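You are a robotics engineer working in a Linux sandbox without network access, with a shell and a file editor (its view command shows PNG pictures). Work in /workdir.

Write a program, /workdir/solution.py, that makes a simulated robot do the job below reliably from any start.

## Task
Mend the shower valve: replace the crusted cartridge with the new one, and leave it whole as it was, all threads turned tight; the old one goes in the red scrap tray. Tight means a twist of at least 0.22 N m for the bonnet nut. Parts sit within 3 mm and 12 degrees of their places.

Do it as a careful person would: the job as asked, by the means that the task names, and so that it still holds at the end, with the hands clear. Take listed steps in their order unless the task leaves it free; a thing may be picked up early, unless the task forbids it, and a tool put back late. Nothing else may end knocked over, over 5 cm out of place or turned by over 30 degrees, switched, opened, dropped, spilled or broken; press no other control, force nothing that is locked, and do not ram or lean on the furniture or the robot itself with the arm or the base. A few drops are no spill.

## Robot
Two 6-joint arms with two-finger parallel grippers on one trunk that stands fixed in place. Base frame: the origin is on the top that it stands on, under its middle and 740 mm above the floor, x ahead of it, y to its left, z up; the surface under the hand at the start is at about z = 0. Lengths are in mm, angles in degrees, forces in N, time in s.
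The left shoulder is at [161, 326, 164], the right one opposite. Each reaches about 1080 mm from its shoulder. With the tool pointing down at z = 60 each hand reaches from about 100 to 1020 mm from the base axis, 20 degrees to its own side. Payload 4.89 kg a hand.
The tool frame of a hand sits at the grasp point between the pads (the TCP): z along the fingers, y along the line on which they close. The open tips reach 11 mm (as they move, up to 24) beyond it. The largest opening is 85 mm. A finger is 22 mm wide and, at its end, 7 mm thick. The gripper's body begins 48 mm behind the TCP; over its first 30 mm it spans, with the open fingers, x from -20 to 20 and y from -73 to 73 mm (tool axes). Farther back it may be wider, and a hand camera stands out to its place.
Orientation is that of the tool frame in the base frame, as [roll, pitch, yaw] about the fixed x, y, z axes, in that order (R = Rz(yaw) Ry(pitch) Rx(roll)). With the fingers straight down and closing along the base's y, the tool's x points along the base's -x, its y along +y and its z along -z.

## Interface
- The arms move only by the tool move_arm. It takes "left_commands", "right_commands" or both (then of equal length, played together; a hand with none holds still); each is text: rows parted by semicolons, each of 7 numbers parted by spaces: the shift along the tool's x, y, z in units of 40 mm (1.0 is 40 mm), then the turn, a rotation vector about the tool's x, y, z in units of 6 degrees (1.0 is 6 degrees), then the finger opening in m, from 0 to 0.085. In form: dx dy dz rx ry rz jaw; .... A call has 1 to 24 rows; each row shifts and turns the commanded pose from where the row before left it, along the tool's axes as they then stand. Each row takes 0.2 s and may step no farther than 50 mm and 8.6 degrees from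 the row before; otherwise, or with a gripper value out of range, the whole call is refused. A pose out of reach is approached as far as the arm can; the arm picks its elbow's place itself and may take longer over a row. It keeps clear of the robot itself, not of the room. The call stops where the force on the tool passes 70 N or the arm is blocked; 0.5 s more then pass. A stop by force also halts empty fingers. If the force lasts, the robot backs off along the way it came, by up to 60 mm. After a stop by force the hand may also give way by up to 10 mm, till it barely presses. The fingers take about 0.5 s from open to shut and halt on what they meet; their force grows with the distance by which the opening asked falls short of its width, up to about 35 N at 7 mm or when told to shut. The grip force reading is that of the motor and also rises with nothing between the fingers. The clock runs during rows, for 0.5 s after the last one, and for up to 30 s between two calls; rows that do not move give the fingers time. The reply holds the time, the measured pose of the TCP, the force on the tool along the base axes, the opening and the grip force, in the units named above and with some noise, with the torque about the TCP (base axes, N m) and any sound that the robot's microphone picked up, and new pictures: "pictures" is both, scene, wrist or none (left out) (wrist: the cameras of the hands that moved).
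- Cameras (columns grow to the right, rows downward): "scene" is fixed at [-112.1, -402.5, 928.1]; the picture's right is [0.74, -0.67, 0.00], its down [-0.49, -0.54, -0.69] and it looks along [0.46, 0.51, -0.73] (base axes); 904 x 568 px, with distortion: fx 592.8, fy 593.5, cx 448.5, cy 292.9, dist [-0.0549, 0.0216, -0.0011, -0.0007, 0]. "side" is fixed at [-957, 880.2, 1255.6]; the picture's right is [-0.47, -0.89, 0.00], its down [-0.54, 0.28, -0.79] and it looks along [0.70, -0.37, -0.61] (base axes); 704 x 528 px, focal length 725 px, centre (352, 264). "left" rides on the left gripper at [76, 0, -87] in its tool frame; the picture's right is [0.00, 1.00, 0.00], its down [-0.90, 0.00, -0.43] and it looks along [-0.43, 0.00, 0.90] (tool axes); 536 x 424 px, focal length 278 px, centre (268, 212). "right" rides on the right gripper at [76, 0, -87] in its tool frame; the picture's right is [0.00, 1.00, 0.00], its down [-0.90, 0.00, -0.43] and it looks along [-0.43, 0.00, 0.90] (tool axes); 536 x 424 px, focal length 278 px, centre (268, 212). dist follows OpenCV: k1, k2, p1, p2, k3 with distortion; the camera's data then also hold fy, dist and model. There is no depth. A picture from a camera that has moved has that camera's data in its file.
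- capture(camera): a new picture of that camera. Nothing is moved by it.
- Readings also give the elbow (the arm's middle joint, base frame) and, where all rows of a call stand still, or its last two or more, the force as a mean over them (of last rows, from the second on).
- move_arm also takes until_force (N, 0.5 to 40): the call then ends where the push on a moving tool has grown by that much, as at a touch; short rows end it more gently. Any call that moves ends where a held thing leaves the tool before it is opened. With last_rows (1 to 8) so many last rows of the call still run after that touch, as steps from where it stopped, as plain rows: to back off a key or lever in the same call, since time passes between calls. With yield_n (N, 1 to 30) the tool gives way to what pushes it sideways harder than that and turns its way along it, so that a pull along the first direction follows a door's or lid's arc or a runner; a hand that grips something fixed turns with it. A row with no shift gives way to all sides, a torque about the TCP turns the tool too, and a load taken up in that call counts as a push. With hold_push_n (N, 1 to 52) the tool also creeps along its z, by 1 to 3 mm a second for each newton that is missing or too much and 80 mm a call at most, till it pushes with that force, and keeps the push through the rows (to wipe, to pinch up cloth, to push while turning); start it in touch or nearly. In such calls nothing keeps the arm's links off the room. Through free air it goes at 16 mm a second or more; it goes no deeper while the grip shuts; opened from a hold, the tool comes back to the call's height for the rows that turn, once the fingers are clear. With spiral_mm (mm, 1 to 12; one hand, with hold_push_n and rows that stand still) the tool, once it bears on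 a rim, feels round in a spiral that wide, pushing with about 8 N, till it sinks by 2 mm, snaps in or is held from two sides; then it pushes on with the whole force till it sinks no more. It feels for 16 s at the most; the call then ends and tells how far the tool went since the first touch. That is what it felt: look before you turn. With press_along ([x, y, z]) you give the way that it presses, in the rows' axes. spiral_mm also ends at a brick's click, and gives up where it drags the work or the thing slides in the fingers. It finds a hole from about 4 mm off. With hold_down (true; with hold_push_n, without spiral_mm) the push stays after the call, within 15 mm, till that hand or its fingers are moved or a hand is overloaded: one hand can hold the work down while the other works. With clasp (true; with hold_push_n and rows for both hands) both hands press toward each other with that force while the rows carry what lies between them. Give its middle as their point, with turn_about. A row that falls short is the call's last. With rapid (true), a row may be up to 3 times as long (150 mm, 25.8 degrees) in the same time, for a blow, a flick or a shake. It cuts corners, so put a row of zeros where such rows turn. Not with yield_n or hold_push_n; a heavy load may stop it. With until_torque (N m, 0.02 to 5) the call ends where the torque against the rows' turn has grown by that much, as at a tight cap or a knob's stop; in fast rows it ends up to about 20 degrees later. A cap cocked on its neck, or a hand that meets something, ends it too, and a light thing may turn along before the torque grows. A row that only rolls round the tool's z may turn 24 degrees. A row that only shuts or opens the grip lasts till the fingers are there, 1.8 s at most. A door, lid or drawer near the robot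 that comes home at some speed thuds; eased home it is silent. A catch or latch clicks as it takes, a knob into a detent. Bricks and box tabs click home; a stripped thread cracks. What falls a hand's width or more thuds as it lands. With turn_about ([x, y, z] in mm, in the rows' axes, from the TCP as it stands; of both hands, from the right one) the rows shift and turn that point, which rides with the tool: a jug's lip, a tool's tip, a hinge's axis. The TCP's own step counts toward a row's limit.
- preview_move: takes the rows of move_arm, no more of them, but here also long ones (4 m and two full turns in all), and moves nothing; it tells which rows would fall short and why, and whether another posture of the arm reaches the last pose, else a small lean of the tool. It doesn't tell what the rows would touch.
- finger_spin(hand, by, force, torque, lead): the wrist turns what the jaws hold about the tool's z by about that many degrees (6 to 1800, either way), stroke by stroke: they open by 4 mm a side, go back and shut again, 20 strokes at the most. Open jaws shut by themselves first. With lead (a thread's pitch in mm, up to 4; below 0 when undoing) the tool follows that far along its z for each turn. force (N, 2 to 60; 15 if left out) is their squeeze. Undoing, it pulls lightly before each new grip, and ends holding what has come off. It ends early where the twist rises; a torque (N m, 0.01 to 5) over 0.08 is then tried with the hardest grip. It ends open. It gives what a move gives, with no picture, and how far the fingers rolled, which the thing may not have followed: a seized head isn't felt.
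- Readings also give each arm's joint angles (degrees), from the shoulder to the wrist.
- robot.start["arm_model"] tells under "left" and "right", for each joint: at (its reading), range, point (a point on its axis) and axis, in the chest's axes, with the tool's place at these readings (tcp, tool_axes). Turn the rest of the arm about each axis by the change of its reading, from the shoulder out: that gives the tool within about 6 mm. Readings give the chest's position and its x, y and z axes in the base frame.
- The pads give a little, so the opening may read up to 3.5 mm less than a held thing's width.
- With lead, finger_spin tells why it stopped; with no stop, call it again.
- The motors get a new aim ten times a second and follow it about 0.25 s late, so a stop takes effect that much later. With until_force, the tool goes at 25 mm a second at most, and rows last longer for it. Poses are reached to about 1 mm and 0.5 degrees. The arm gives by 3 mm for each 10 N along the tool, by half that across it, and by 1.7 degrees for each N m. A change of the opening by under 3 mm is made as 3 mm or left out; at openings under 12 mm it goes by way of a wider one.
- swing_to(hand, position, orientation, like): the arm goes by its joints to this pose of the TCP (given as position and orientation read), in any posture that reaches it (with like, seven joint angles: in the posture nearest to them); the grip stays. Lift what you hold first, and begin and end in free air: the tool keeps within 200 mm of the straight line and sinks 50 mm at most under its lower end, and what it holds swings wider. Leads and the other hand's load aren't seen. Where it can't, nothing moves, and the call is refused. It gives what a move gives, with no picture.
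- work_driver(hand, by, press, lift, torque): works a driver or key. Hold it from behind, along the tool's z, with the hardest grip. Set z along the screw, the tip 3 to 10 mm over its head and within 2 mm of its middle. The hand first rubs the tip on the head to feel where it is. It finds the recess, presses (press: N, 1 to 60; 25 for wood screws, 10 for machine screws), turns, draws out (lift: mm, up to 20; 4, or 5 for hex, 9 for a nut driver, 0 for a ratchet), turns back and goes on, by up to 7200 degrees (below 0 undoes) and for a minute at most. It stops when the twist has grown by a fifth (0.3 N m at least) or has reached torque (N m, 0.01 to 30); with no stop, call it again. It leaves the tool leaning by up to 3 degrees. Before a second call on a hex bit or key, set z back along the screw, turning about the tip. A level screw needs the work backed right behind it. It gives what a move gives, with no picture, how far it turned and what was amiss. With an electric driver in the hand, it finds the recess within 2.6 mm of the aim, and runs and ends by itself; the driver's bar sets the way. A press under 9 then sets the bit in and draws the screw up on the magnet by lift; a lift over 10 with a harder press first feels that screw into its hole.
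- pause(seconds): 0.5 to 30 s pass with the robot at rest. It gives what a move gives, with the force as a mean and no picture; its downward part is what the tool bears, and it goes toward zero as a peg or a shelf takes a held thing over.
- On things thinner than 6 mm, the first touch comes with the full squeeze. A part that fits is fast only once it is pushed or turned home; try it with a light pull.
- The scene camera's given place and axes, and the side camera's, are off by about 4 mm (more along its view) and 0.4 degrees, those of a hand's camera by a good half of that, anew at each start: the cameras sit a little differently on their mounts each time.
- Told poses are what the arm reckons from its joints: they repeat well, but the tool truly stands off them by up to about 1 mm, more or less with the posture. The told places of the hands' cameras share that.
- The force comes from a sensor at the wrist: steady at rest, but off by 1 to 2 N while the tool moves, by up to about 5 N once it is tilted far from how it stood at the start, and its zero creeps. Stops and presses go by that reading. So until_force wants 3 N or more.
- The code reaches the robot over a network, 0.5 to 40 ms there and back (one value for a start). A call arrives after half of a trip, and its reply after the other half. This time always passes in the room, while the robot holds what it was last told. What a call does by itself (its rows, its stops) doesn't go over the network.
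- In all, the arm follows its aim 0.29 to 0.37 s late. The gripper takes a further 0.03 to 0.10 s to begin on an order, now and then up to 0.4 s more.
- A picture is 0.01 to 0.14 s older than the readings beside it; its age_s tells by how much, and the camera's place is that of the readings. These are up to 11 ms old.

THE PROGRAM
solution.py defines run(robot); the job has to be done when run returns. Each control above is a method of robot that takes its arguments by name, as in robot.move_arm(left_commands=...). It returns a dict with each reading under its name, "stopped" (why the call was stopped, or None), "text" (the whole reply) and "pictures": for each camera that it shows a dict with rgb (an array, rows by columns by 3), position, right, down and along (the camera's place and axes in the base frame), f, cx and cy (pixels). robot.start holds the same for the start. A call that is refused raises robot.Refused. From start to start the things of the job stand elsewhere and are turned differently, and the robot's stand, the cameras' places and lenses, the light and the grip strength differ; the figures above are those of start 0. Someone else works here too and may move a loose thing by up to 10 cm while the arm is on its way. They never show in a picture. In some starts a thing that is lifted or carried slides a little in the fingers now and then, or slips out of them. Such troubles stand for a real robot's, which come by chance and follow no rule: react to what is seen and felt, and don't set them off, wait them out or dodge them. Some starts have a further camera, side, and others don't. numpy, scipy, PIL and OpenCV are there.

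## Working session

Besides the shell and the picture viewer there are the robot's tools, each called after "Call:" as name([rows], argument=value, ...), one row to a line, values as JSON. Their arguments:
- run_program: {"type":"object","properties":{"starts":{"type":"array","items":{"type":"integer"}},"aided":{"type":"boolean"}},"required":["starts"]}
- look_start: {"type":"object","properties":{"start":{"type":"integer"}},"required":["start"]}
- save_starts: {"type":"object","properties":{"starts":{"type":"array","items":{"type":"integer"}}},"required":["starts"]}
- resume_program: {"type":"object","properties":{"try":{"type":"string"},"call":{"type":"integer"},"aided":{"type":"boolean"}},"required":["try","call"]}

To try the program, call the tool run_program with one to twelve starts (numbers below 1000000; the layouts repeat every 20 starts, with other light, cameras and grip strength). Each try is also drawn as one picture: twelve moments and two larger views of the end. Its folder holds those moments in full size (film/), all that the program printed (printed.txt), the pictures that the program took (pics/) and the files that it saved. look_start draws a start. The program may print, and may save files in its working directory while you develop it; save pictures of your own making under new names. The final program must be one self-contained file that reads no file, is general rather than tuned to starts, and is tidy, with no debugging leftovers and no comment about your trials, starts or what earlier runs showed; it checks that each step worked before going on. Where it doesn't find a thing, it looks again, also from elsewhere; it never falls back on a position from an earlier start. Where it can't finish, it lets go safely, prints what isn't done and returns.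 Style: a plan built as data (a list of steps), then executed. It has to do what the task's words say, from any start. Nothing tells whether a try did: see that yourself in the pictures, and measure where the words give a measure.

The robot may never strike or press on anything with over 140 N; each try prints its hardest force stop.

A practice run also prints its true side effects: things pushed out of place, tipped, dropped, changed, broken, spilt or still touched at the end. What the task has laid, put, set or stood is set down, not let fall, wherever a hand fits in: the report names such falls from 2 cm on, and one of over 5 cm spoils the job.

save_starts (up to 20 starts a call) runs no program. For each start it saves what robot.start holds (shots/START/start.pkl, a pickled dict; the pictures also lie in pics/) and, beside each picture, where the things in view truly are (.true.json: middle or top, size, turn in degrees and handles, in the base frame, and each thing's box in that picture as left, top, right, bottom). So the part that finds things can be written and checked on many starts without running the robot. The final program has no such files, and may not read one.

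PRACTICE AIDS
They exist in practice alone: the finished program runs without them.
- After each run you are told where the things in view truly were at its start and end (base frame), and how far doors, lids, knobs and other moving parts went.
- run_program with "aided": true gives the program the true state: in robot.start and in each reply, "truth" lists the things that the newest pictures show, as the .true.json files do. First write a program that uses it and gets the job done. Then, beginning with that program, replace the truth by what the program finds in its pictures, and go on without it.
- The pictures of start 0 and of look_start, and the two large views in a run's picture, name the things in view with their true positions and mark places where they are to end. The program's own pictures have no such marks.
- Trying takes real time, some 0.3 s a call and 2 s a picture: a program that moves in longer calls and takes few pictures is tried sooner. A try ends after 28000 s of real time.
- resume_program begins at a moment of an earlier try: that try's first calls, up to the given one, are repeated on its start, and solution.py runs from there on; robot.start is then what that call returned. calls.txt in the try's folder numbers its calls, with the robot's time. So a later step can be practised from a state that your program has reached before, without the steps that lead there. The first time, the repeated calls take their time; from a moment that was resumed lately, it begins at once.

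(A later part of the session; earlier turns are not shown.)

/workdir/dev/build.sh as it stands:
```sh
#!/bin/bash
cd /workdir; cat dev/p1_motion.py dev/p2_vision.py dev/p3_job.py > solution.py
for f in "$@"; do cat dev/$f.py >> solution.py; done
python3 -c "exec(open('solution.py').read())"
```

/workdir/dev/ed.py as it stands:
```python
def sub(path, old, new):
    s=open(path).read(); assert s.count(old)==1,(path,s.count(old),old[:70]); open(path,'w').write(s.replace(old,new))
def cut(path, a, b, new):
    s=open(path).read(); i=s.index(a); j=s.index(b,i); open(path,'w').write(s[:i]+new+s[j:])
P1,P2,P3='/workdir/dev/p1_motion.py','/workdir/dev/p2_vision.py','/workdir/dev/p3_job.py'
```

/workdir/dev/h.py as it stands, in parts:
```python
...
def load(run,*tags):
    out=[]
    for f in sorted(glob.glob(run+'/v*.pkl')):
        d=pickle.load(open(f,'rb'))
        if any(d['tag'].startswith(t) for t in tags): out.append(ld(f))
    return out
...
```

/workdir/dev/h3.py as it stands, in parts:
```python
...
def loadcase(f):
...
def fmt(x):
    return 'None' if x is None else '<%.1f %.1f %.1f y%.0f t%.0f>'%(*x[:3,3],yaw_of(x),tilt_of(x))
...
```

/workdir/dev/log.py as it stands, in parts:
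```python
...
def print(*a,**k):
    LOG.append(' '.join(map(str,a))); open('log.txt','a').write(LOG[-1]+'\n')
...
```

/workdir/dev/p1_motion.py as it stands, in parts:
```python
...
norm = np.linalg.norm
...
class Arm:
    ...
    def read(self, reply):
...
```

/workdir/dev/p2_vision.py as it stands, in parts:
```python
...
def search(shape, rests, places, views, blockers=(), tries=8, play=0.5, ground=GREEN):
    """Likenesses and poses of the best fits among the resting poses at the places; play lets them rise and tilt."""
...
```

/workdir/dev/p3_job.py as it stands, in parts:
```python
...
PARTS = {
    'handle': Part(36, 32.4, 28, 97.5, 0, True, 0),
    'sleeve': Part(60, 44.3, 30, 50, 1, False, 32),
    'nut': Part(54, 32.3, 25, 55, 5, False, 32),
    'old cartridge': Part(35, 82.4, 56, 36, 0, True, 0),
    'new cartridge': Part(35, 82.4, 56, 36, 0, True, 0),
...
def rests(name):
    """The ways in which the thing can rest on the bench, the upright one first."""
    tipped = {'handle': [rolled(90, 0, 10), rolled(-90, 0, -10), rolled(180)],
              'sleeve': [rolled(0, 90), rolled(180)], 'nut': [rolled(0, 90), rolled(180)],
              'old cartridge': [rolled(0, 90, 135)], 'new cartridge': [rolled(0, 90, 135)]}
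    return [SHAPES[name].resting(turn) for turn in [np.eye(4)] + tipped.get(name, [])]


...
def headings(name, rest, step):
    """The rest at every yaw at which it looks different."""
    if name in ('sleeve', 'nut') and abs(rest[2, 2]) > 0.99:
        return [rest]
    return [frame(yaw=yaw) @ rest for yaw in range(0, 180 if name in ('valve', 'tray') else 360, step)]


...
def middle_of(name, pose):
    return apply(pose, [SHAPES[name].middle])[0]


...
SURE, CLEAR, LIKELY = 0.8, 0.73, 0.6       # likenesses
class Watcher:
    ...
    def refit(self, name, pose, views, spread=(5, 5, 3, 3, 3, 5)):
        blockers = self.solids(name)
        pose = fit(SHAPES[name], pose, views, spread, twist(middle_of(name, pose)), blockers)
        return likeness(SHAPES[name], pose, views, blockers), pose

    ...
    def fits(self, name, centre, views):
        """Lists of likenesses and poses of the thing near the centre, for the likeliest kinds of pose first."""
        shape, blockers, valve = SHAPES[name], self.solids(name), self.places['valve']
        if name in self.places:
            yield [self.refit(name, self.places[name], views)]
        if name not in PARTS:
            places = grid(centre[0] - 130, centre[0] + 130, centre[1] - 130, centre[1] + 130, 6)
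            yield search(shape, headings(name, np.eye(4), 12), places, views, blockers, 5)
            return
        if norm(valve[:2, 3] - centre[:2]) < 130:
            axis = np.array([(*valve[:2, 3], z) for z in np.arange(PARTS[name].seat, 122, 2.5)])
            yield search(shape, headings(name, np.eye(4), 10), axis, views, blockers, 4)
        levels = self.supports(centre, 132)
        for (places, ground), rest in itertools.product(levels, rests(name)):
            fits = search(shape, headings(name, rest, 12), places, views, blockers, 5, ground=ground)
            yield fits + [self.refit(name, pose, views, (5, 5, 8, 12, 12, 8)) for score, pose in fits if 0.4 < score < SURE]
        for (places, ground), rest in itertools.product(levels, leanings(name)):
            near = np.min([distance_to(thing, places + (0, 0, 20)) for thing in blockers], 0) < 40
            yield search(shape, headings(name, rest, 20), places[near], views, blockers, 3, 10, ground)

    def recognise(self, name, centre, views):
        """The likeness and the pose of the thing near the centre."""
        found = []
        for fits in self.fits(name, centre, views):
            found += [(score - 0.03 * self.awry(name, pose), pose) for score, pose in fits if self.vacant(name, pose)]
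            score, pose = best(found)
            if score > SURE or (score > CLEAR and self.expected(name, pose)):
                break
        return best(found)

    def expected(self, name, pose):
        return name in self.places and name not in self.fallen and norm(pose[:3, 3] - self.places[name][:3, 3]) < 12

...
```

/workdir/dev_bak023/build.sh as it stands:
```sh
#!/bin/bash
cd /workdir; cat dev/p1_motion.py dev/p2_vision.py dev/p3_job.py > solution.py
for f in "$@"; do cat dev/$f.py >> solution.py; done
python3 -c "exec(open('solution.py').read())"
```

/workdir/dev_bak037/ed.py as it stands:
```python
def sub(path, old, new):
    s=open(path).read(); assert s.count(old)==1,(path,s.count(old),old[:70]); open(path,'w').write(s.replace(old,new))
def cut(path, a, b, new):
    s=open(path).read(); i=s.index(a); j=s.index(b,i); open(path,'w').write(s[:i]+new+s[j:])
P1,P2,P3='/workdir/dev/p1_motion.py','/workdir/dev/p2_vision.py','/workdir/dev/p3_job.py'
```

```bash
cd /workdir; cat dev/p1_motion.py
```

```text
import functools
import itertools
from dataclasses import dataclass

import cv2
import numpy as np
from scipy.spatial.transform import Rotation as Rot


class Trouble(Exception):
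    """A step did not work; it may be tried again after a new look."""


class OutOfReach(Trouble):
    """The working arm finds no way; the other one may."""


class Blocked(Trouble):
    """The arm has met something, or its own limits."""


# ---------------------------------------------------------------------------------------------
# Poses: 4 x 4 matrices, in mm and degrees
# ---------------------------------------------------------------------------------------------

DOWN = np.diag([-1.0, 1.0, -1.0, 1.0])      # fingers down, the hand camera on the -x side
inv = np.linalg.inv
norm = np.linalg.norm


def frame(x=0.0, y=0.0, z=0.0, yaw=0.0):
    c, s = np.cos(np.radians(yaw)), np.sin(np.radians(yaw))
    return np.array([[c, -s, 0, x], [s, c, 0, y], [0, 0, 1, z], [0, 0, 0, 1.0]])


def twist(shift=(0, 0, 0), turn=(0, 0, 0)):
    """The pose with that shift and that rotation vector."""
    T = np.eye(4)
    T[:3, :3], T[:3, 3] = cv2.Rodrigues(np.radians(np.array(turn, float)))[0], shift
    return T


def turn_of(T):
    return Rot.from_matrix(T[:3, :3]).as_rotvec(degrees=True)


def yaw_of(T):
    return np.degrees(np.arctan2(-T[0, 1], T[1, 1]))


def tilt_of(T):
    return np.degrees(np.arccos(np.clip(T[2, 2], -1, 1)))


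def lean_of(tools):
    """How far a tool pose, or each of a stack of them, points away from straight down."""
    return np.degrees(np.arccos(np.clip(-tools[..., 2, 2], -1, 1)))


def apply(T, points):
    """Points moved by one pose, or by each of a stack of poses."""
    return np.asarray(points, float) @ np.swapaxes(T[..., :3, :3], -1, -2) + T[..., None, :3, 3]


def raised(T, dz):
    return frame(z=dz) @ T


def wrap(degrees):
    return (degrees + 180) % 360 - 180


def lean_and_yaw(T):
    """A tool pose as a turn about the vertical, followed by a lean away from straight down."""
    axis = np.cross((0, 0, -1), T[:3, 2])
    lean = axis / max(norm(axis), 1e-9) * lean_of(T)
    return lean, yaw_of(twist(turn=-lean) @ T)


def between(a, b, step=35.0, laps=0):
    """Tool poses from a (left out) to b, one for each row; laps takes the yaw the other way round."""
    (lean_a, yaw_a), (lean_b, yaw_b) = lean_and_yaw(a), lean_and_yaw(b)
    sweep, shift = wrap(yaw_b - yaw_a) + 360 * laps, b[:3, 3] - a[:3, 3]
    n = int(np.ceil(max(1, norm(shift) / step, (abs(sweep) + norm(lean_b - lean_a)) / 8)))
    return [twist(a[:3, 3] + t * shift, lean_a + t * (lean_b - lean_a)) @ frame(yaw=yaw_a + t * sweep) @ DOWN
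            for t in np.arange(1, n + 1) / n]


# ---------------------------------------------------------------------------------------------
# Clearance: the robot as balls, the things around it as convex solids
# ---------------------------------------------------------------------------------------------

def solid(T, faces):
    """A convex solid from faces (nx, ny, nz, distance) given in the frame T."""
    faces = np.array(faces, float)
    normals = faces[:, :3] @ T[:3, :3].T
    return normals, faces[:, 3] + normals @ T[:3, 3]


def block(T, x0, x1, y0, y1, z0, z1, more=()):
    return solid(T, [(-1, 0, 0, -x0), (1, 0, 0, x1), (0, -1, 0, -y0), (0, 1, 0, y1),
                     (0, 0, -1, -z0), (0, 0, 1, z1), *more])


def drum(T, r, z0, z1):
    sides = [(np.cos(a), np.sin(a), 0, r) for a in np.radians(np.arange(0, 360, 30))]
    return solid(T, sides + [(0, 0, -1, -z0), (0, 0, 1, z1)])


def distance_to(shape, points):
    return (points @ shape[0].T - shape[1]).max(-1)


def rod(a, b, radius, n):
    """n balls (x, y, z, radius) from a to b."""
    t = np.linspace(0, 1, n)[:, None]
    centres = np.asarray(a, float)[..., None, :] * (1 - t) + np.asarray(b, float)[..., None, :] * t
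    return np.concatenate([centres, np.full(centres.shape[:-1] + (1,), float(radius))], -1)


def gap(balls, others):
    """The smallest distance between two sets of balls, for each pose."""
    apart = norm(balls[..., :, None, :3] - others[..., None, :, :3], axis=-1)
    return (apart - balls[..., :, None, 3] - others[..., None, :, 3]).min((-1, -2))


MAST = np.vstack([rod((0, 0, 30), (0, 0, 70), 50, 2), rod((-85, 0, 105), (70, 0, 105), 30, 6),
                  rod((-17, 0, 118), (-162, 0, 768), 24, 18), rod((-140, 0, 810), (-90, 0, 860), 60, 2)])
UPPER_ARM, FOREARM, WRIST_OFFSET, WRIST_LINK, TOOL_LENGTH, SHOULDER_Z = 425.0, 392.0, 134.0, 100.0, 242.0, 164.0
ROBOT_MARGIN = 14.0
SHOULDER_BALLS = 5          # they move with the first joint alone, and need little margin
OPEN = 85.0


def tip_depth(opening):
    """How far the finger tips reach beyond the TCP."""
    return 24.0 - 13.0 * (opening / OPEN) ** 2.7


def hand_balls(opening):
    half, tip = opening / 2, tip_depth(opening)
    balls = [(0, 0, -80, 36), (0, 0, -120, 46), (0, 0, -160, 46), (0, 0, -200, 42),
             (80, 0, -94, 28), (52, 0, -114, 22), (-48, 0, -108, 22)]
    for s in (-1, 1):
        balls += [(x, s * (half + 3.5), tip - z, 5) for x in (-6, 6) for z in (5, 17)]
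        balls += [(0, s * (half + 8), tip - 36, 13), (0, s * (half + 13), tip - 56, 17),
                  (0, s * (40 + half * 0.3), -68, 22)]
    return np.array(balls, float)


class Arm:
    """One arm: its kinematics, its readings and its moves."""

    def __init__(self, robot, side):
        self.robot, self.side = robot, side
        self.hand = 1 if side == 'right' else -1
        self.foot = np.array([*robot.start['arm_model'][side]['point'][0][:2], 0.0])
        self.read(robot.start)
        self.aim = self.pose.copy()         # the commanded pose, which the rows start from
        self.jaw = OPEN                     # the commanded opening
        self.barred = []                    # tool poses at which it was blocked
        picture = robot.start['pictures'][side]
        camera = np.eye(4)
        camera[:3] = np.transpose([picture[key] for key in ('right', 'down', 'along', 'position')])
        self.mount = inv(self.pose) @ camera    # the hand camera in the tool frame

    def read(self, reply):
        self.reply = reply
        self.pose = np.eye(4)
        self.pose[:3, :3] = Rot.from_euler('xyz', reply[self.side + '_orientation'], degrees=True).as_matrix()
        self.pose[:3, 3] = reply[self.side + '_position']
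        self.force = np.array(reply[self.side + '_ft_force'], float)
        self.torque = np.array(reply[self.side + '_torque'], float)
        self.width = reply[self.side + '_gripper_width']
        return reply

    def heading(self, points):
        d = np.asarray(points, float) - self.foot
        reach = np.maximum(np.hypot(d[..., 0], d[..., 1]), WRIST_OFFSET)
        return np.arctan2(d[..., 1], d[..., 0]) - self.hand * np.arcsin(WRIST_OFFSET / reach)

    def posture(self, poses):
        """For a stack of tool poses: balls of the lower and the outer arm, reachability, wrist roll."""
        along, up = poses[:, :3, 2], np.array([0, 0, 1.0])
        wrist = poses[:, :3, 3] - TOOL_LENGTH * along
        h = self.heading(wrist)
        ahead = np.stack([np.cos(h), np.sin(h), 0 * h], 1)
        left = np.cross(up, ahead)
        inward = self.hand * left
        link = np.cross(along, left)
        bend = norm(link, axis=1)
        link /= np.maximum(bend, 1e-6)[:, None]
        shoulder = np.broadcast_to(self.foot + SHOULDER_Z * up, wrist.shape)
        knuckle = wrist - WRIST_LINK * link - WRIST_OFFSET * inward
        out, rise = ((knuckle - shoulder) * ahead).sum(1), knuckle[:, 2] - SHOULDER_Z
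        span = np.hypot(out, rise)
        lean = np.arctan2(out, rise) - np.arccos(np.clip(
            (UPPER_ARM ** 2 + span ** 2 - FOREARM ** 2) / (2 * UPPER_ARM * span), -1, 1))
        elbow = shoulder + UPPER_ARM * (np.sin(lean)[:, None] * ahead + np.cos(lean)[:, None] * up)
        roll = np.degrees(np.arctan2((poses[:, :3, 1] * link).sum(1), -(poses[:, :3, 0] * link).sum(1)))
        reachable = ((span > 153) & (span < 803) & (abs(roll) < 164) & (bend > 0.3) & (abs(np.degrees(h)) < 160)
                     & (norm((wrist - self.foot)[:, :2], axis=1) > WRIST_OFFSET + 25))
        lower = np.concatenate([
            rod(shoulder - 130 * up, shoulder + 20 * up, 62, 4),
            rod(shoulder + 60 * inward, shoulder + 158 * inward, 61, 4),
            rod(shoulder + 138 * inward, elbow + 138 * inward, 51, 12)], 1)
        outer = np.concatenate([
            rod(elbow + 27 * inward, elbow + 147 * inward, 56, 4),
            rod(elbow + 7 * inward, knuckle + 7 * inward, 42, 10),
            rod(knuckle - 13 * inward, knuckle + 127 * inward, 41, 4),
            rod(wrist - 110 * link, wrist + 10 * link, 41, 4),
            rod(wrist - 20 * along, wrist + 20 * along, 41, 2)], 1)
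        return lower, outer, reachable, roll

    def balls(self, poses, local):
        centres = apply(poses, local[:, :3])
        return np.concatenate([centres, np.broadcast_to(local[:, 3:], centres.shape[:2] + (1,))], -1)

    def body(self):
        poses = self.aim[None]
        return np.concatenate([*self.posture(poses)[:2], self.balls(poses, hand_balls(OPEN))], 1)[0]

    def rows(self, poses):
        rows = []
        for a, b in zip([self.aim, *poses], poses):
            step = inv(a) @ b
            rows.append(' '.join('%.6f' % v for v in (*step[:3, 3] / 40, *turn_of(step) / 6, self.jaw / 1000)))
        return {self.side + '_commands': ';'.join(rows)}

    def allowed(self, poses):
        """Whether the robot itself finds every pose of the path in reach."""
        stride = int(np.ceil(len(poses) / 24))
        try:
            reply = self.robot.preview_move(**self.rows(poses[::-stride][::-1]))
        except self.robot.Refused:
            return True
        return 'fall short' not in reply['text']

    def play(self, poses, **options):
        """Moves through the poses, one row each. True if the move was stopped."""
        for first in range(0, len(poses), 24):
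            part = poses[first:first + 24]
            asked = {k: v for k, v in options.items() if k != 'pictures' or first + 24 >= len(poses)}
            reply = self.read(self.robot.move_arm(**self.rows(part), **asked))
            reason = 'the arm fell short' if 'out of reach' in reply['text'] else reply['stopped']
            if reason:
                line, start, self.aim = part[-1][:3, 3] - self.aim[:3, 3], self.aim, self.pose.copy()
                if 'left the tool' in reason:
                    raise Trouble(reason)
                if 'asked' not in reason:
                    self.barred.append(self.pose)
                    raise Blocked(reason)
                if 'until_force' in options:
                    self.aim = twist((self.pose[:3, 3] - start[:3, 3]) @ line / (line @ line) * line) @ start
                return True
            self.aim = part[-1].copy()
        return False

    def trust_reading(self):
        """In free air the reading corrects the bookkeeping of the commanded pose."""
        error = inv(self.aim) @ self.pose
        self.aim = self.aim @ twist(error[:3, 3] * (1 if norm(error[:3, 3]) > 2 else 0.6), turn_of(error) * 0.35)

    def line(self, goal, step=35.0, **options):
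        return self.play(between(self.aim, goal, step), **options)

    def rest(self, rows=2, **options):
        return self.play([self.aim] * rows, **options)

    def grip(self, opening):
        self.jaw = opening
        self.rest(1)

    def shut(self, width):
        """Shuts the fingers gently, from close by, on something of that width."""
        self.grip(width + 6)
        self.grip(0)


class Room:
    """What the arms must keep clear of, and the ways round it."""

    def __init__(self, arms):
        self.arms = arms
        self.solids = {}                    # name -> list of convex solids
        self.walls = []

    def clearance(self, arm, poses, opening=OPEN, load=None, ignore=()):
        """Spare room at each tool pose; negative where the pose will not do."""
        poses = np.asarray(poses)
        lower, outer, reachable, _ = arm.posture(poses)
        local = hand_balls(opening)
        fingers = arm.balls(poses, local)
        hand = fingers if load is None else arm.balls(poses, np.vstack([local, np.c_[load, np.full(len(load), 3.0)]]))
        whole = np.concatenate([lower[:, 4:], outer, hand], 1)
        others = [MAST] + [other.body() for other in self.arms if other is not arm]
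        spare = np.minimum(gap(np.concatenate([outer[:, -6:], hand], 1), lower), gap(whole, np.vstack(others)))
        low = np.concatenate([outer, fingers], 1)
        spare = np.minimum(spare - ROBOT_MARGIN, 6 * ((low[..., 2] - low[..., 3]).min(1) - 1))
        for shape in self.walls + [shape for name, shapes in self.solids.items() if name not in ignore for shape in shapes]:
            gaps = distance_to(shape, whole[..., :3]) - whole[..., 3]
            spare = np.minimum(spare, np.minimum(4 * gaps[:, :SHOULDER_BALLS].min(1), gaps[:, SHOULDER_BALLS:].min(1) - 4))
        for pose in arm.barred:
            marks = [(0, 0, 0), (80, 0, -90), (0, 0, -TOOL_LENGTH)]
            spare = np.minimum(spare, norm(apply(poses, marks) - apply(pose, marks), axis=2).max(1) - 50)
        return np.where(reachable, spare, -1000.0)

    def sag(self, arm, cruise, floor, opening, load):
        """The path brought down close to what is under it, so that a load could never fall far."""
        path, sinking = np.array(cruise), np.ones(len(cruise), bool)
        while sinking.any():
            lower = frame(z=-8) @ path
            sinking &= (lower[:, 2, 3] >= floor) & (self.clearance(arm, lower, opening, load) >= 14)
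            path[sinking] = lower[sinking]
        rows = np.arange(len(path))
        path[:, 2, 3] = (path[:, 2, 3] - 22 * (abs(rows - rows[:, None]) - 1).clip(0)).max(1)
        return list(path)

    def routes(self, arm, goal, opening, load):
        """Clear paths to the goal as lists of legs, the low and short ones first."""
        start = arm.aim
        ends = self.clearance(arm, [start, goal], opening, load).min()
        rise, distance = goal[2, 3] - start[2, 3], norm(goal[:3, 3] - start[:3, 3])
        lifts = [(0, 0)] + [(max(rise, 0) + dz, max(-rise, 0) + dz) for dz in (0, 30, 70, 130, 200, 300)]
        bows = [np.zeros(3)] + [frame(yaw=a)[:3, 0] * size for size in (80, 160, 260) for a in range(0, 360, 45)]
        ways = sorted(itertools.product(lifts, bows), key=lambda way: min(way[0]) + norm(way[1]))
        step = 35 if load is None else 18

        def legs_of(cruise):
            before, after = cruise[0][2, 3] > start[2, 3] + 1, cruise[-1][2, 3] > goal[2, 3] + 1
            return [between(start, cruise[0])] * int(before) + [cruise[1:]] + [between(cruise[-1], goal)] * int(after)

        def is_clear(legs, need):
            path = np.array([start, *itertools.chain(*legs)])
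            path = np.concatenate([path[1:], (path[1:] + path[:-1]) / 2])
            return self.clearance(arm, path, opening, load).min() >= min(need, ends - 2)

        for need, ((up, down), bow) in itertools.product((8.0, 1.0), ways):
            a, b = raised(start, up), raised(goal, down)
            for laps in (0, 1, -1):
                cruise = [a] + between(a, b, step * (distance + 1) / (distance + 1 + np.pi * norm(bow)), laps)
                cruise = [twist(bow * np.sin(np.pi * k / (len(cruise) - 1))) @ T for k, T in enumerate(cruise)]
                if abs(np.diff(arm.posture(np.array(cruise))[3])).max() < 60:
                    if is_clear(legs_of(cruise), need):
                        if load is not None:
                            floor = np.r_[start[2, 3], np.full(len(cruise) - 2, min(start[2, 3], goal[2, 3])), goal[2, 3]]
                            low = legs_of(self.sag(arm, cruise, floor, opening, load))
                            if is_clear(low, need):
                                yield low
                        yield legs_of(cruise)
                    break
```

```bash
cd /workdir; ls -t dev | head -30; cat dev/h3.py; cat dev/spy.py dev/log.py; ls runs/*/case*.pkl | wc -l
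```

```text
p3_job.py
p2_vision.py
a.png
ds.py
c1.py
log.py
res.py
mkres.py
h3.py
p1_motion.py
t19.py
t18.py
t17.py
t16.py
t15.py
sum.py
chaos.py
ed.py
t14.py
t13.py
h2.py
build.sh
t12.py
o11_10.pkl
o11_0.pkl
t11.py
t10.py
h.py
t9.py
o7b.txt
exec(open('/workdir/dev/h2.py').read())
import os
def loadcase(f):
    c=pickle.load(open(f,'rb')); run=os.path.dirname(f)
    J,L,R=offjob(run)
    A,B=(L,R) if c['side']=='left' else (R,L)
    J.arm,J.idle=A,B; B.aim=c['idle']; A.mount=c['mount']
    J.places=dict(c['places']); J.room.solids=dict(c['solids'])
    if c['fallen']: J.fallen.add(c['name'])
    vs=[]
    for d in pics(run,*c['nums']):
        s=A.side
        A.read({s+'_position':d['p'],s+'_orientation':d['o'],s+'_ft_force':[0,0,0],s+'_torque':[0,0,0],s+'_gripper_width':d['w']}); A.aim=A.pose
        v=View(A,dict(rgb=d['bgr'][:,:,::-1],f=d['f'],cx=d['cx'],cy=d['cy']),np.vstack([MAST,B.body(),A.posture(A.pose[None])[0][0]])); v.d=d; vs.append(v)
    return J,c,vs
def fmt(x):
    return 'None' if x is None else '<%.1f %.1f %.1f y%.0f t%.0f>'%(*x[:3,3],yaw_of(x),tilt_of(x))
def loadpark(f):
    c=pickle.load(open(f,'rb')); J,L,R=offjob(os.path.dirname(f))
    A,B=(L,R) if c['side']=='left' else (R,L); J.arm,J.idle=A,B; A.aim=c['aim']; B.aim=c['idle']
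    J.places=c['places']; J.room.solids=c['solids']; J.room.walls=c['walls']; J.bench=c['bench']; return J,c


# ---- development only -------------------------------------------------------------------------
import pickle, time
np.set_printoptions(precision=2, suppress=True, linewidth=160)
class Spy:
    def __init__(s, robot):
        s.r, s.start, s.Refused, s.n, s.tag, s.truth, s.time = robot, robot.start, robot.Refused, 0, '', {}, 0
        s.note(robot.start); s.calls = 0; s.hook = None
    def note(s, rep):
        for t in rep.get('truth') or []: s.truth[t['name']] = t
        s.time = rep.get('time', s.time)
    def __getattr__(s, name):
        def call(**kw):
            rep = getattr(s.r, name)(**kw); s.note(rep); s.calls += 1
            for cam, pic in (rep.get('pictures') or {}).items():
                if cam in ('left', 'right') and cam + '_position' in rep:
                    s.n += 1
                    d = dict(png=cv2.imencode('.png', pic['rgb'][:, :, ::-1])[1], cam=cam, tag=s.tag, truth=rep.get('truth'), call=s.calls,
                             p=rep[cam + '_position'], o=rep[cam + '_orientation'], w=rep[cam + '_gripper_width'], f=pic['f'], cx=pic['cx'], cy=pic['cy'])
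                    pickle.dump(d, open('v%03d.pkl' % s.n, 'wb'))
            if 'text' in rep and name != 'preview_move':
                extra = [l for l in rep['text'].split('\n') if not l.startswith(('left_', 'right_', 'chest', 'time', 'left joints', 'right joints', 'stopped in row', 'taken', 'stops so far', 'head pan'))]
                if extra: print('   [%d %.0fs %s]' % (s.calls, s.time, name), ' | '.join(extra)[:230])
            if s.hook: s.hook(name, rep)
            return rep
        return call

# ---- dev logging --------------------------------------------------------------------------------
import traceback, sys, builtins
LOG=[]
def print(*a,**k):
    LOG.append(' '.join(map(str,a))); open('log.txt','a').write(LOG[-1]+'\n')
TN={'handle':'lever handle','sleeve':'trim sleeve','nut':'bonnet nut','old cartridge':'crusted cartridge','new cartridge':'new cartridge','tray':'red scrap tray'}
def fmt(x):
    if isinstance(x,np.ndarray) and x.shape==(4,4): return '<%.1f %.1f %.1f y%.0f t%.0f>'%(*x[:3,3],yaw_of(x),tilt_of(x))
    if isinstance(x,np.ndarray): return str(x) if x.size<7 else 'arr'
    if isinstance(x,float): return '%.2f'%x
    if isinstance(x,tuple): return '('+', '.join(map(fmt,x))+')'
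    if isinstance(x,list): return '[%d]'%len(x)
    if isinstance(x,View): return 'view'
    return str(x)
def tr(job,name):
    t=job.robot.truth.get(TN.get(name))
    return '' if not t else 'TRUE %s y%s t%s'%(t.get('centre') or t.get('top'),wrap(t['yaw']+90),t.get('tilt'))
def trace(cls,meth,extra=None):
    f=getattr(cls,meth)
    def g(self,*a,**k):
        t=time.process_time(); c=self.robot.calls; old=self.robot.tag
        if meth in('locate','gauge','confirm','tour','calibrate'): self.robot.tag=meth+' '+(a[0] if a and isinstance(a[0],str) else str(getattr(self,'held','') or ''))
        try: r=f(self,*a,**k)
        except Trouble: print('    %s(%s) raised, calls %d-%d'%(meth,', '.join(map(fmt,a)),c,self.robot.calls), extra(self,a,None) if extra else ''); raise
        finally: self.robot.tag=old
        print('    %s(%s) -> %s  [c%d v%d %.1fs]'%(meth,', '.join(map(fmt,a)),fmt(r),self.robot.calls,self.robot.n,time.process_time()-t), extra(self,a,r) if extra else '')
        return r
    setattr(cls,meth,g)
trace(Watcher,'locate',lambda s,a,r:('mid %s '%middle_of(a[0],r) if r is not None else '')+tr(s,a[0]))
trace(Watcher,'recognise',lambda s,a,r:'v%d'%s.robot.n); trace(Watcher,'find_large'); trace(Watcher,'change_arms')
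trace(Watcher,'calibrate',lambda s,a,r:fmt(s.places['valve'])+' mount %s'%(s.arm.mount[:3,3]-[75.6,0,-86.4]))
trace(Watcher,'map_bench',lambda s,a,r:([tuple(int(v) for v in p[:2]) for p in r],[float(w[1][0]) for w in s.room.walls]))
trace(Handler,'choose_grasps',lambda s,a,r:r and 'tool '+fmt(r[0][0]@r[0][1]@DOWN)+' w%d'%r[0][2])
trace(Handler,'unscrew'); trace(Handler,'let_go')
trace(Handler,'lower',lambda s,a,r:'at '+fmt(s.arm.pose@s.hold)+' F %s'%s.arm.force)
trace(Job,'press',lambda s,a,r:tr(s,a[0])); trace(Job,'resists_twist',lambda s,a,r:tr(s,'nut'))
_held_pose=held_pose
def held_pose(shape,pose,view):
    kept,(score,seen)=r=_held_pose(shape,pose,view); D=inv(pose)@seen
    d=(apply(seen,[shape.middle])[0]-apply(pose,[shape.middle])[0])@view.tool[:3,:3]
    if kept<.75 or score>kept+.05: print('      held %.2f %.2f moved %s tilt %.1f w %.1f v%d'%(kept,score,d,tilt_of(D),view.arm.width,view.arm.robot.n), fmt(pose))
    return r
_look=Watcher.look
_gauge=Handler.gauge
def gauge(self):
    self.robot.tag='gauge '+self.held; return _gauge(self)
Handler.gauge=gauge
_confirm=Watcher.confirm
def confirm(self,name,view,within):
    score,pose=self.refit(name,self.places[name],[view],(2,2,.05,.05,.05,2)); d=norm(middle_of(name,pose)-middle_of(name,self.places[name]))
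    if score<.72 or d>within*.6: print('      confirm %s %.2f %.1f v%d'%(name,score,d,self.robot.n),tr(self,name))
    return _confirm(self,name,view,within)
Watcher.confirm=confirm
_travel=Watcher.travel
def travel(self,goal,load=None,onward=()):
    t=time.process_time(); r=_travel(self,goal,load,onward)
    if not r or time.process_time()-t>1.5: print('      travel',r,fmt(self.arm.aim@DOWN),'->',fmt(goal@DOWN),'%.1fs'%(time.process_time()-t))
    return r
Watcher.travel=travel
_play=Arm.play
def play(self,poses,**o):
    t0=self.torque; r=_play(self,poses,**o)
    if 'until_torque' in o: print('      twist',t0,'->',self.torque,'F',self.force)
    return r
Arm.play=play
_run=run
def run(robot):
    robot=Spy(robot); t=time.process_time()
    try: _run(robot)
    except Exception: print(traceback.format_exc()); builtins.print(LOG[-1][-150:])
    print('calls',robot.calls,'time',robot.time,'cpu %.0f'%(time.process_time()-t))
    builtins.print(LOG[-2][:80],'|',LOG[-1],'| troubles',sum('trouble:' in l for l in LOG))

_recog=Watcher.recognise
def recognise(self,name,centre,views):
    r=_recog(self,name,centre,views); n=self.robot.n
    if name in PARTS: pickle.dump(dict(name=name,centre=centre,nums=list(range(n-len(views)+1,n+1)),places=dict(self.places),solids=dict(self.room.solids),side=self.arm.side,mount=self.arm.mount,idle=self.idle.aim,truth=self.robot.truth.get(TN[name]),result=r,fallen=name in self.fallen),open('case%03d.pkl'%n,'wb'))
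    return r
Watcher.recognise=recognise
_park=Handler.parking
def parking(self,name,pose):
    pickle.dump(dict(name=name,pose=pose,bench=self.bench,places=dict(self.places),solids=dict(self.room.solids),walls=self.room.walls,side=self.arm.side,aim=self.arm.aim,idle=self.idle.aim),open('park%03d.pkl'%self.robot.n,'wb'))
    return _park(self,name,pose)
Handler.parking=parking
trace(Handler,'drag',lambda s,a,r:fmt(s.places[a[0]])+' F %s'%s.arm.force)
_line=Arm.line
def line(self,goal,step=35.0,**o):
    r=_line(self,goal,step,**o)
    if sys._getframe(1).f_code.co_name=='drag': print('      drag line',r,fmt(self.pose@DOWN),fmt(goal@DOWN),self.force,self.width)
    return r
Arm.line=line
887
```

```bash
cd /workdir; cat > /tmp/e1.py <<'EOF'
exec(open('/workdir/dev/ed.py').read())
sub(P3,"""        if name in self.places:
            yield [self.refit(name, self.places[name], views)]
        if name not in PARTS:
""","""        unmoved = [self.refit(name, self.places[name], views)] if name in self.places else []
        if name not in self.fallen:
            yield unmoved
        if name not in PARTS:
""")
sub(P3,"""        for (places, ground), rest in itertools.product(levels, rests(name)):
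            fits = search(shape, headings(name, rest, 12), places, views, blockers, 5, ground=ground)
            yield fits + [self.refit(name, pose, views, (5, 5, 8, 12, 12, 8)) for score, pose in fits if 0.4 < score < SURE]
""","""        for places, ground in levels:
            fits = [found for rest in rests(name)
                    for found in search(shape, headings(name, rest, 12), places, views, blockers, 5, ground=ground)]
            yield unmoved + fits + [self.refit(name, pose, views, (5, 5, 8, 12, 12, 8))
                                    for score, pose in fits if 0.4 < score < SURE]
""")
sub(P3,"""            if score > SURE or (score > CLEAR and self.expected(name, pose)):
                break
""","""            if score > CLEAR and (score > SURE or self.expected(name, pose)):
                break
""")
EOF
python3 /tmp/e1.py; cat dev/h2.py | head -40
cat > dev/t20.py <<'EOF'
exec(open('/workdir/dev/h3.py').read())
import sys,glob,time
fs=sorted(glob.glob('runs/0[23]*/case*.pkl'))
k=int(sys.argv[1]); out=[]
sel=[]
for f in fs:
    c=pickle.load(open(f,'rb'))
    t=c['truth']
    if not t or 'centre' not in t: continue
    mid=np.array(t['centre'],float)
    if norm(mid[:2]-c['centre'][:2])>60: continue
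    exp=c['name'] in c['places'] and not c['fallen'] and norm(middle_of(c['name'],c['places'][c['name']])-mid)<8
    if not exp and c['name'] in ('sleeve','nut'): sel.append(f)
print(len(sel),flush=True)
for f in sel[k::2]:
    try: J,c,vs=loadcase(f)
    except Exception as e: print(f,'ERR',e); continue
    t0=time.process_time(); s,p=J.recognise(c['name'],c['centre'],vs); t=c['truth']
    e=norm(middle_of(c['name'],p)-t['centre']) if p is not None else -1
    print(f[5:],c['name'],'%.2f'%s,fmt(p),'err %.1f'%e,'true tilt',t.get('tilt'),'%.0fs'%(time.process_time()-t0),flush=True)
EOF
(timeout 500 python3 dev/t20.py 0 > dev/o20_0.txt 2>&1 &) ; timeout 500 python3 dev/t20.py 1 > dev/o20_1.txt 2>&1; sleep 5; cat dev/o20_0.txt dev/o20_1.txt
```

```text
import pickle, glob, sys, time, re
exec(open('/workdir/dev/p1_motion.py').read()+open('/workdir/dev/p2_vision.py').read()+open('/workdir/dev/p3_job.py').read())
_src=open('/workdir/dev/h.py').read().split('\n',2)[2]; exec(_src)
def offjob(run):
    r=Rb(); r.start=pickle.load(open('/workdir/shots/%d/start.pkl'%(int(re.search(r'start(\d+)',run).group(1))%20),'rb'))
    J=Job(r); L,R=setup(run); J.arm,J.idle=L,R; J.room.arms=[L,R]; return J,L,R
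def pics(run,*nums): return [ld(run+'/v%03d.pkl'%n) for n in nums]
56
027_start6/case031.pkl sleeve 0.81 <364.1 231.5 47.9 y-178 t169> err 4.4 true tilt 161 2s
027_start6/case036.pkl sleeve 0.91 <364.0 232.6 51.2 y-177 t161> err 0.5 true tilt 161 2s
028_start1/case040.pkl nut 0.94 <363.1 -170.6 32.7 y-180 t180> err 0.7 true tilt 180 2s
028_start10/case042.pkl nut 0.90 <260.3 140.3 60.5 y-2 t0> err 0.7 true tilt 0 0s
028_start7/case041.pkl sleeve 0.83 <207.2 -202.9 30.0 y62 t90> err 2.0 true tilt 90 2s
028_start7/case059.pkl nut 0.89 <431.5 -207.2 27.6 y-84 t90> err 1.5 true tilt 90 2s
028_start8/case046.pkl nut 0.88 <349.8 -78.9 8.9 y-1 t19> err 0.3 true tilt 19 2s
028_start8/case063.pkl nut 0.87 <349.7 -79.4 9.0 y-4 t18> err 0.4 true tilt 19 2s
028_start8/case077.pkl nut 0.82 <348.5 -80.2 7.1 y-3 t15> err 1.5 true tilt 19 2s
028_start8/case097.pkl nut 0.90 <349.4 -79.2 8.8 y-2 t18> err 0.3 true tilt 19 2s
028_start8/case112.pkl nut 0.91 <349.8 -79.2 8.9 y-3 t18> err 0.3 true tilt 19 2s
028_start8/case132.pkl nut 0.86 <348.9 -80.4 7.9 y-1 t16> err 1.1 true tilt 19 2s
028_start8/case152.pkl nut 0.90 <348.4 -78.7 6.8 y0 t15> err 1.8 true tilt 19 2s
028_start8/case167.pkl nut 0.90 <349.8 -79.1 8.9 y4 t18> err 0.2 true tilt 19 2s
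028_start8/case180.pkl nut 0.83 <347.7 -79.9 7.2 y2 t13> err 1.3 true tilt 19 2s
028_start8/case195.pkl nut 0.86 <348.9 -79.7 7.6 y-3 t16> err 1.0 true tilt 19 2s
030_start3/case072.pkl nut 0.89 <442.9 143.7 0.6 y-1 t0> err 0.8 true tilt 0 2s
030_start4/case091.pkl sleeve 0.86 <234.5 -111.4 30.0 y0 t90> err 1.5 true tilt 90 1s
030_start6/case080.pkl sleeve 0.88 <431.0 353.3 0.5 y0 t0> err 0.9 true tilt 0 1s
034_start9/case160.pkl nut 0.85 <310.2 -110.0 61.7 y3 t1> err 1.9 true tilt 0 4s
038_start13/case106.pkl nut 0.92 <339.1 331.1 27.6 y170 t90> err 0.5 true tilt 90 2s
038_start13/case113.pkl nut 0.90 <318.2 372.1 26.8 y170 t90> err 1.1 true tilt 90 1s
038_start13/case144.pkl sleeve 0.86 <439.1 -14.1 0.2 y-2 t0> err 0.9 true tilt 0 2s
038_start14/case045.pkl sleeve 0.86 <426.2 201.6 29.8 y-113 t90> err 1.9 true tilt 90 2s
038_start14/case053.pkl sleeve 0.90 <416.9 209.7 29.8 y-112 t90> err 1.0 true tilt 90 2s
038_start17/case031.pkl sleeve 0.90 <438.2 69.3 0.6 y0 t0> err 1.1 true tilt 0 2s
038_start17/case040.pkl sleeve 0.91 <437.7 69.3 0.4 y0 t0> err 0.9 true tilt 0 2s
038_start17/case075.pkl sleeve 0.87 <437.9 69.3 0.2 y-0 t0> err 0.9 true tilt 0 2s
56
027_start6/case033.pkl sleeve 0.84 <362.8 231.4 48.8 y-179 t168> err 3.4 true tilt 161 2s
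027_start6/case043.pkl sleeve 0.88 <271.1 -232.7 29.8 y1 t90> err 0.6 true tilt 90 1s
028_start10/case038.pkl nut 0.90 <260.1 140.0 61.6 y1 t0> err 1.7 true tilt 0 0s
028_start4/case062.pkl nut 0.90 <310.5 190.1 61.4 y-1 t0> err 1.6 true tilt 0 4s
028_start7/case043.pkl sleeve 0.85 <207.3 -202.8 30.0 y64 t90> err 1.3 true tilt 90 2s
028_start8/case040.pkl nut 0.88 <349.3 -80.8 8.0 y-3 t16> err 1.0 true tilt 19 2s
028_start8/case057.pkl nut 0.91 <350.4 -78.9 8.7 y5 t19> err 0.5 true tilt 19 2s
028_start8/case071.pkl nut 0.85 <348.6 -80.2 7.6 y4 t15> err 1.0 true tilt 19 2s
028_start8/case086.pkl nut 0.86 <349.1 -80.1 8.2 y-3 t17> err 0.8 true tilt 19 2s
028_start8/case103.pkl nut 0.90 <349.6 -79.2 8.9 y8 t18> err 0.3 true tilt 19 2s
028_start8/case126.pkl nut 0.83 <347.9 -79.8 7.1 y2 t13> err 1.2 true tilt 19 2s
028_start8/case141.pkl nut 0.86 <349.0 -80.0 7.7 y-3 t17> err 1.1 true tilt 19 2s
028_start8/case158.pkl nut 0.91 <349.7 -79.1 8.5 y-0 t18> err 0.2 true tilt 19 2s
028_start8/case173.pkl nut 0.89 <349.0 -79.9 8.1 y8 t16> err 0.7 true tilt 19 2s
028_start8/case186.pkl nut 0.82 <348.7 -80.4 7.4 y-1 t16> err 1.3 true tilt 19 2s
030_start2/case072.pkl nut 0.91 <462.7 -39.4 -0.2 y-2 t0> err 0.5 true tilt 0 2s
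030_start4/case084.pkl sleeve 0.88 <582.4 411.2 44.6 y-178 t180> err 0.6 true tilt 180 1s
030_start4/case103.pkl sleeve 0.90 <306.6 32.7 0.3 y0 t0> err 0.6 true tilt 0 2s
030_start6/case082.pkl sleeve 0.85 <431.2 353.5 0.6 y-1 t0> err 0.8 true tilt 0 1s
038_start13/case051.pkl sleeve 0.85 <416.0 -77.5 29.8 y-29 t90> err 1.0 true tilt 90 1s
038_start13/case111.pkl nut 0.92 <338.8 331.7 27.3 y171 t90> err 0.6 true tilt 90 2s
038_start13/case125.pkl nut 0.91 <235.9 357.8 27.4 y-49 t90> err 0.8 true tilt 90 2s
038_start14/case039.pkl sleeve 0.86 <425.5 201.9 29.9 y-112 t90> err 1.4 true tilt 90 2s
038_start14/case047.pkl sleeve 0.81 <416.5 209.9 29.6 y-112 t90> err 1.1 true tilt 90 2s
038_start15/case108.pkl nut 0.90 <431.4 -208.4 0.0 y-1 t0> err 0.7 true tilt 0 2s
038_start17/case038.pkl nut 0.79 <404.5 150.3 0.5 y-0 t0> err 1.0 true tilt 0 9s
038_start17/case065.pkl sleeve 0.82 <436.6 70.2 0.9 y-1 t2> err 1.3 true tilt 0 2s
038_start17/case080.pkl sleeve 0.90 <310.1 -10.1 50.5 y11 t0> err 0.4 true tilt 0 4s
```

```bash
cd /workdir; cp -r dev dev_bak039 2>/dev/null; dev/build.sh spy log; cat dev/sum.py
```

```text
import sys,glob,re
for f in sorted(sum((glob.glob('/workdir/runs/%s*/log.txt'%a) for a in sys.argv[1:]),[])):
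    print('==',f.split('/')[-2])
    for l in open(f):
        if re.search(r'trouble|and then|CHAOS|NOT DONE|mended|^calls|Error|leant|thud|crack|change_arms\(\) -> None  \[c\d\d',l): print('  ',l.strip()[:170])
```

Call:
run_program(starts=[8], aided=true)

```text
start 8: the program ran to its end; ended at 777 s after 451 calls; force stops 0; side effects: none; picture: runs/039_start8/film.png
truly, at the start (base frame, mm): new cartridge middle [280.0, -104.0, 41.0], turned -131.0 degrees; lever handle middle [282.0, 140.0, 113.0], turned -90.0 degrees; trim sleeve middle [310.0, 140.0, 72.0], turned -90.0 degrees; red scrap tray top [254.0, 418.0, 4.0], turned -98.0 degrees; scrap tray middle [254.0, 418.0, 15.0], turned -98.0 degrees; green coil middle [510.0, 680.0, 14.0], turned -173.0 degrees; leaflet middle [586.0, 234.0, 133.0], turned -106.0 degrees
truly, at the end (base frame, mm): new cartridge middle [309.0, 140.0, 77.0], turned -89.0 degrees; lever handle middle [282.0, 140.0, 114.0], turned -90.0 degrees; trim sleeve middle [310.0, 140.0, 72.0], turned -90.0 degrees; crusted cartridge middle [298.0, 411.0, 45.0], turned 81.0 degrees; red scrap tray top [254.0, 418.0, 4.0], turned -98.0 degrees; leaflet middle [590.0, 232.0, 133.0], turned -105.0 degrees
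the valve is mended | calls 451 time 777.2 cpu 33 | troubles 1
```

```bash
cd /workdir; python3 dev/sum.py 039; grep -n -B12 -A25 'trouble:' runs/039_start8/log.txt | cut -c1-220
```

```text
== 039_start8
   [193 327s move_arm] the left forearm leant on something, up to 5 N
   trouble: the arm fell short
   the valve is mended
   calls 451 time 777.2 cpu 33
38-    locate(nut) -> <535.2 -72.2 0.0 y0 t0>  [c202 v42 0.3s] mid [535.15 -72.23  16.15] TRUE [535.0, -73.0, 16.0] y-32.0 t0
39-put the crusted cartridge in the scrap tray
40-    recognise(tray, [253.38 416.7    0.  ], [2]) -> (0.87, <254.6 416.5 -2.9 y172 t1>)  [c209 v44 0.0s] v44
41-    locate(tray) -> <255.3 417.3 -0.0 y172 t0>  [c209 v44 0.5s] mid [255.34 417.3   15.  ] TRUE [254.0, 418.0, 4.0] y-8.0 tNone
42-    recognise(old cartridge, [309.96 140.26  36.  ], [2]) -> (0.93, <310.0 140.3 36.8 y0 t0>)  [c215 v46 0.0s] v46
43-    locate(old cartridge) -> <310.0 140.3 36.0 y0 t0>  [c215 v46 0.3s] mid [308.21 140.26  77.2 ] TRUE [308.0, 140.0, 77.0] y0.0 t0
44-    choose_grasps(old cartridge, <310.0 140.3 36.0 y0 t0>, [180]) -> [8]  [c215 v46 1.3s] tool <310.0 140.3 92.0 y0 t0> w35
45-      travel False <310.0 140.3 140.0 y0 t0> -> <275.0 414.2 78.1 y-39 t0> 0.9s
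46-      travel False <310.0 140.3 140.0 y0 t0> -> <275.2 414.5 78.1 y141 t0> 1.0s
47-    lower(-2.00, 5) -> True  [c264 v50 0.0s] at <295.9 411.2 4.0 y171 t0> F [ 0.6 -0.1  1.3]
48-   [270 400s move_arm] left hand out of reach, approached as far as the arm can: row 7 (row 7: the arm would meet the robot's body; short by 2.0 mm and 8.0 degrees)
49-    locate(tray) raised, calls 267-272 TRUE [254.0, 418.0, 4.0] y-8.0 tNone
50:  trouble: the arm fell short
51-    let_go() -> None  [c274 v51 0.0s] 
52-    recognise(tray, [255.34 417.3   -0.  ], [2]) -> (0.85, <254.4 416.7 -3.1 y172 t1>)  [c281 v53 0.0s] v53
53-    locate(tray) -> <253.5 417.8 -0.0 y172 t0>  [c281 v53 0.4s] mid [253.48 417.79  15.  ] TRUE [254.0, 418.0, 4.0] y-8.0 tNone
54-    recognise(old cartridge, [294.9 411.4   4. ], [2]) -> (0.90, <296.0 411.0 4.5 y171 t0>)  [c287 v55 0.1s] v55
55-    locate(old cartridge) -> <296.0 411.0 4.5 y171 t0>  [c287 v55 0.2s] mid [297.59 410.91  45.74] TRUE [298.0, 411.0, 45.0] y171.0 t0
56-put the new cartridge in
57-    recognise(new cartridge, [ 281.56 -104.66    0.  ], [3]) -> (0.84, <281.5 -104.7 0.4 y-41 t0>)  [c296 v58 0.1s] v58
58-    locate(new cartridge) -> <281.6 -104.6 0.0 y-41 t0>  [c296 v58 0.4s] mid [ 280.28 -103.5    41.2 ] TRUE [280.0, -104.0, 41.0] y-41.0 t0
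59-    choose_grasps(new cartridge, <281.6 -104.6 0.0 y-41 t0>, [1]) -> [7]  [c296 v58 0.1s] tool <281.6 -104.6 56.0 y-41 t0> w35
60-    lower(31.00, 10) -> True  [c312 v62 0.0s] at <310.6 140.5 36.1 y0 t0> F [0.7 0.1 1.3]
61-    recognise(new cartridge, [309.96 140.26  36.  ], [3]) -> (0.91, <310.3 140.8 36.7 y1 t0>)  [c323 v65 0.1s] v65
62-    locate(new cartridge) -> <310.0 140.3 36.0 y0 t0>  [c323 v65 0.3s] mid [308.21 140.26  77.2 ] TRUE [309.0, 140.0, 77.0] y1.0 t0
63-    choose_grasps(new cartridge, <310.0 140.3 36.0 y0 t0>, [1]) -> [8]  [c323 v65 0.1s] tool <310.0 140.3 92.0 y0 t0> w35
64-    press(new cartridge, <310.0 140.3 36.0 y0 t0>) -> 35.20  [c328 v65 0.1s] TRUE [309.0, 140.0, 77.0] y1.0 t0
65-screw the bonnet nut on tight
66-    recognise(nut, [535.15 -72.23   0.  ], [2]) -> (0.90, <534.8 -72.0 0.7 y-0 t1>)  [c334 v67 0.0s] v67
67-    locate(nut) -> <535.0 -72.1 0.0 y0 t0>  [c334 v67 0.3s] mid [534.98 -72.1   16.15] TRUE [535.0, -73.0, 16.0] y-32.0 t0
68-    choose_grasps(nut, <535.0 -72.1 0.0 y0 t0>, [12]) -> [17]  [c334 v67 0.2s] tool <535.0 -72.1 25.0 y90 t0> w54
69-    lower(55.00, 10) -> True  [c350 v71 0.0s] at <310.2 140.5 60.6 y0 t0> F [0.  0.2 0.7]
70-    recognise(nut, [309.96 140.26  60.  ], [2]) -> (0.88, <310.1 140.4 61.1 y-1 t0>)  [c359 v73 0.0s] v73
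71-    locate(nut) -> <310.0 140.3 61.1 y0 t0>  [c359 v73 0.2s] mid [309.96 140.26  77.27] TRUE [310.0, 140.0, 76.0] y-32.0 t0
72-    choose_grasps(nut, <310.0 140.3 61.1 y0 t0>, [1]) -> [22]  [c359 v73 0.1s] tool <310.0 140.3 86.1 y-180 t0> w54
73-   [366 611s finger_spin] fingers rolled: 900.0 | strokes: 6
74-   [368 668s finger_spin] fingers rolled: 361.0 | strokes: 7 | stopped: the twist at the wrist rose to the torque asked for
75-      twist [0.   0.12 0.01] -> [-0.04  0.24  0.42] F [ 1.3 -0.1  0.9]
```

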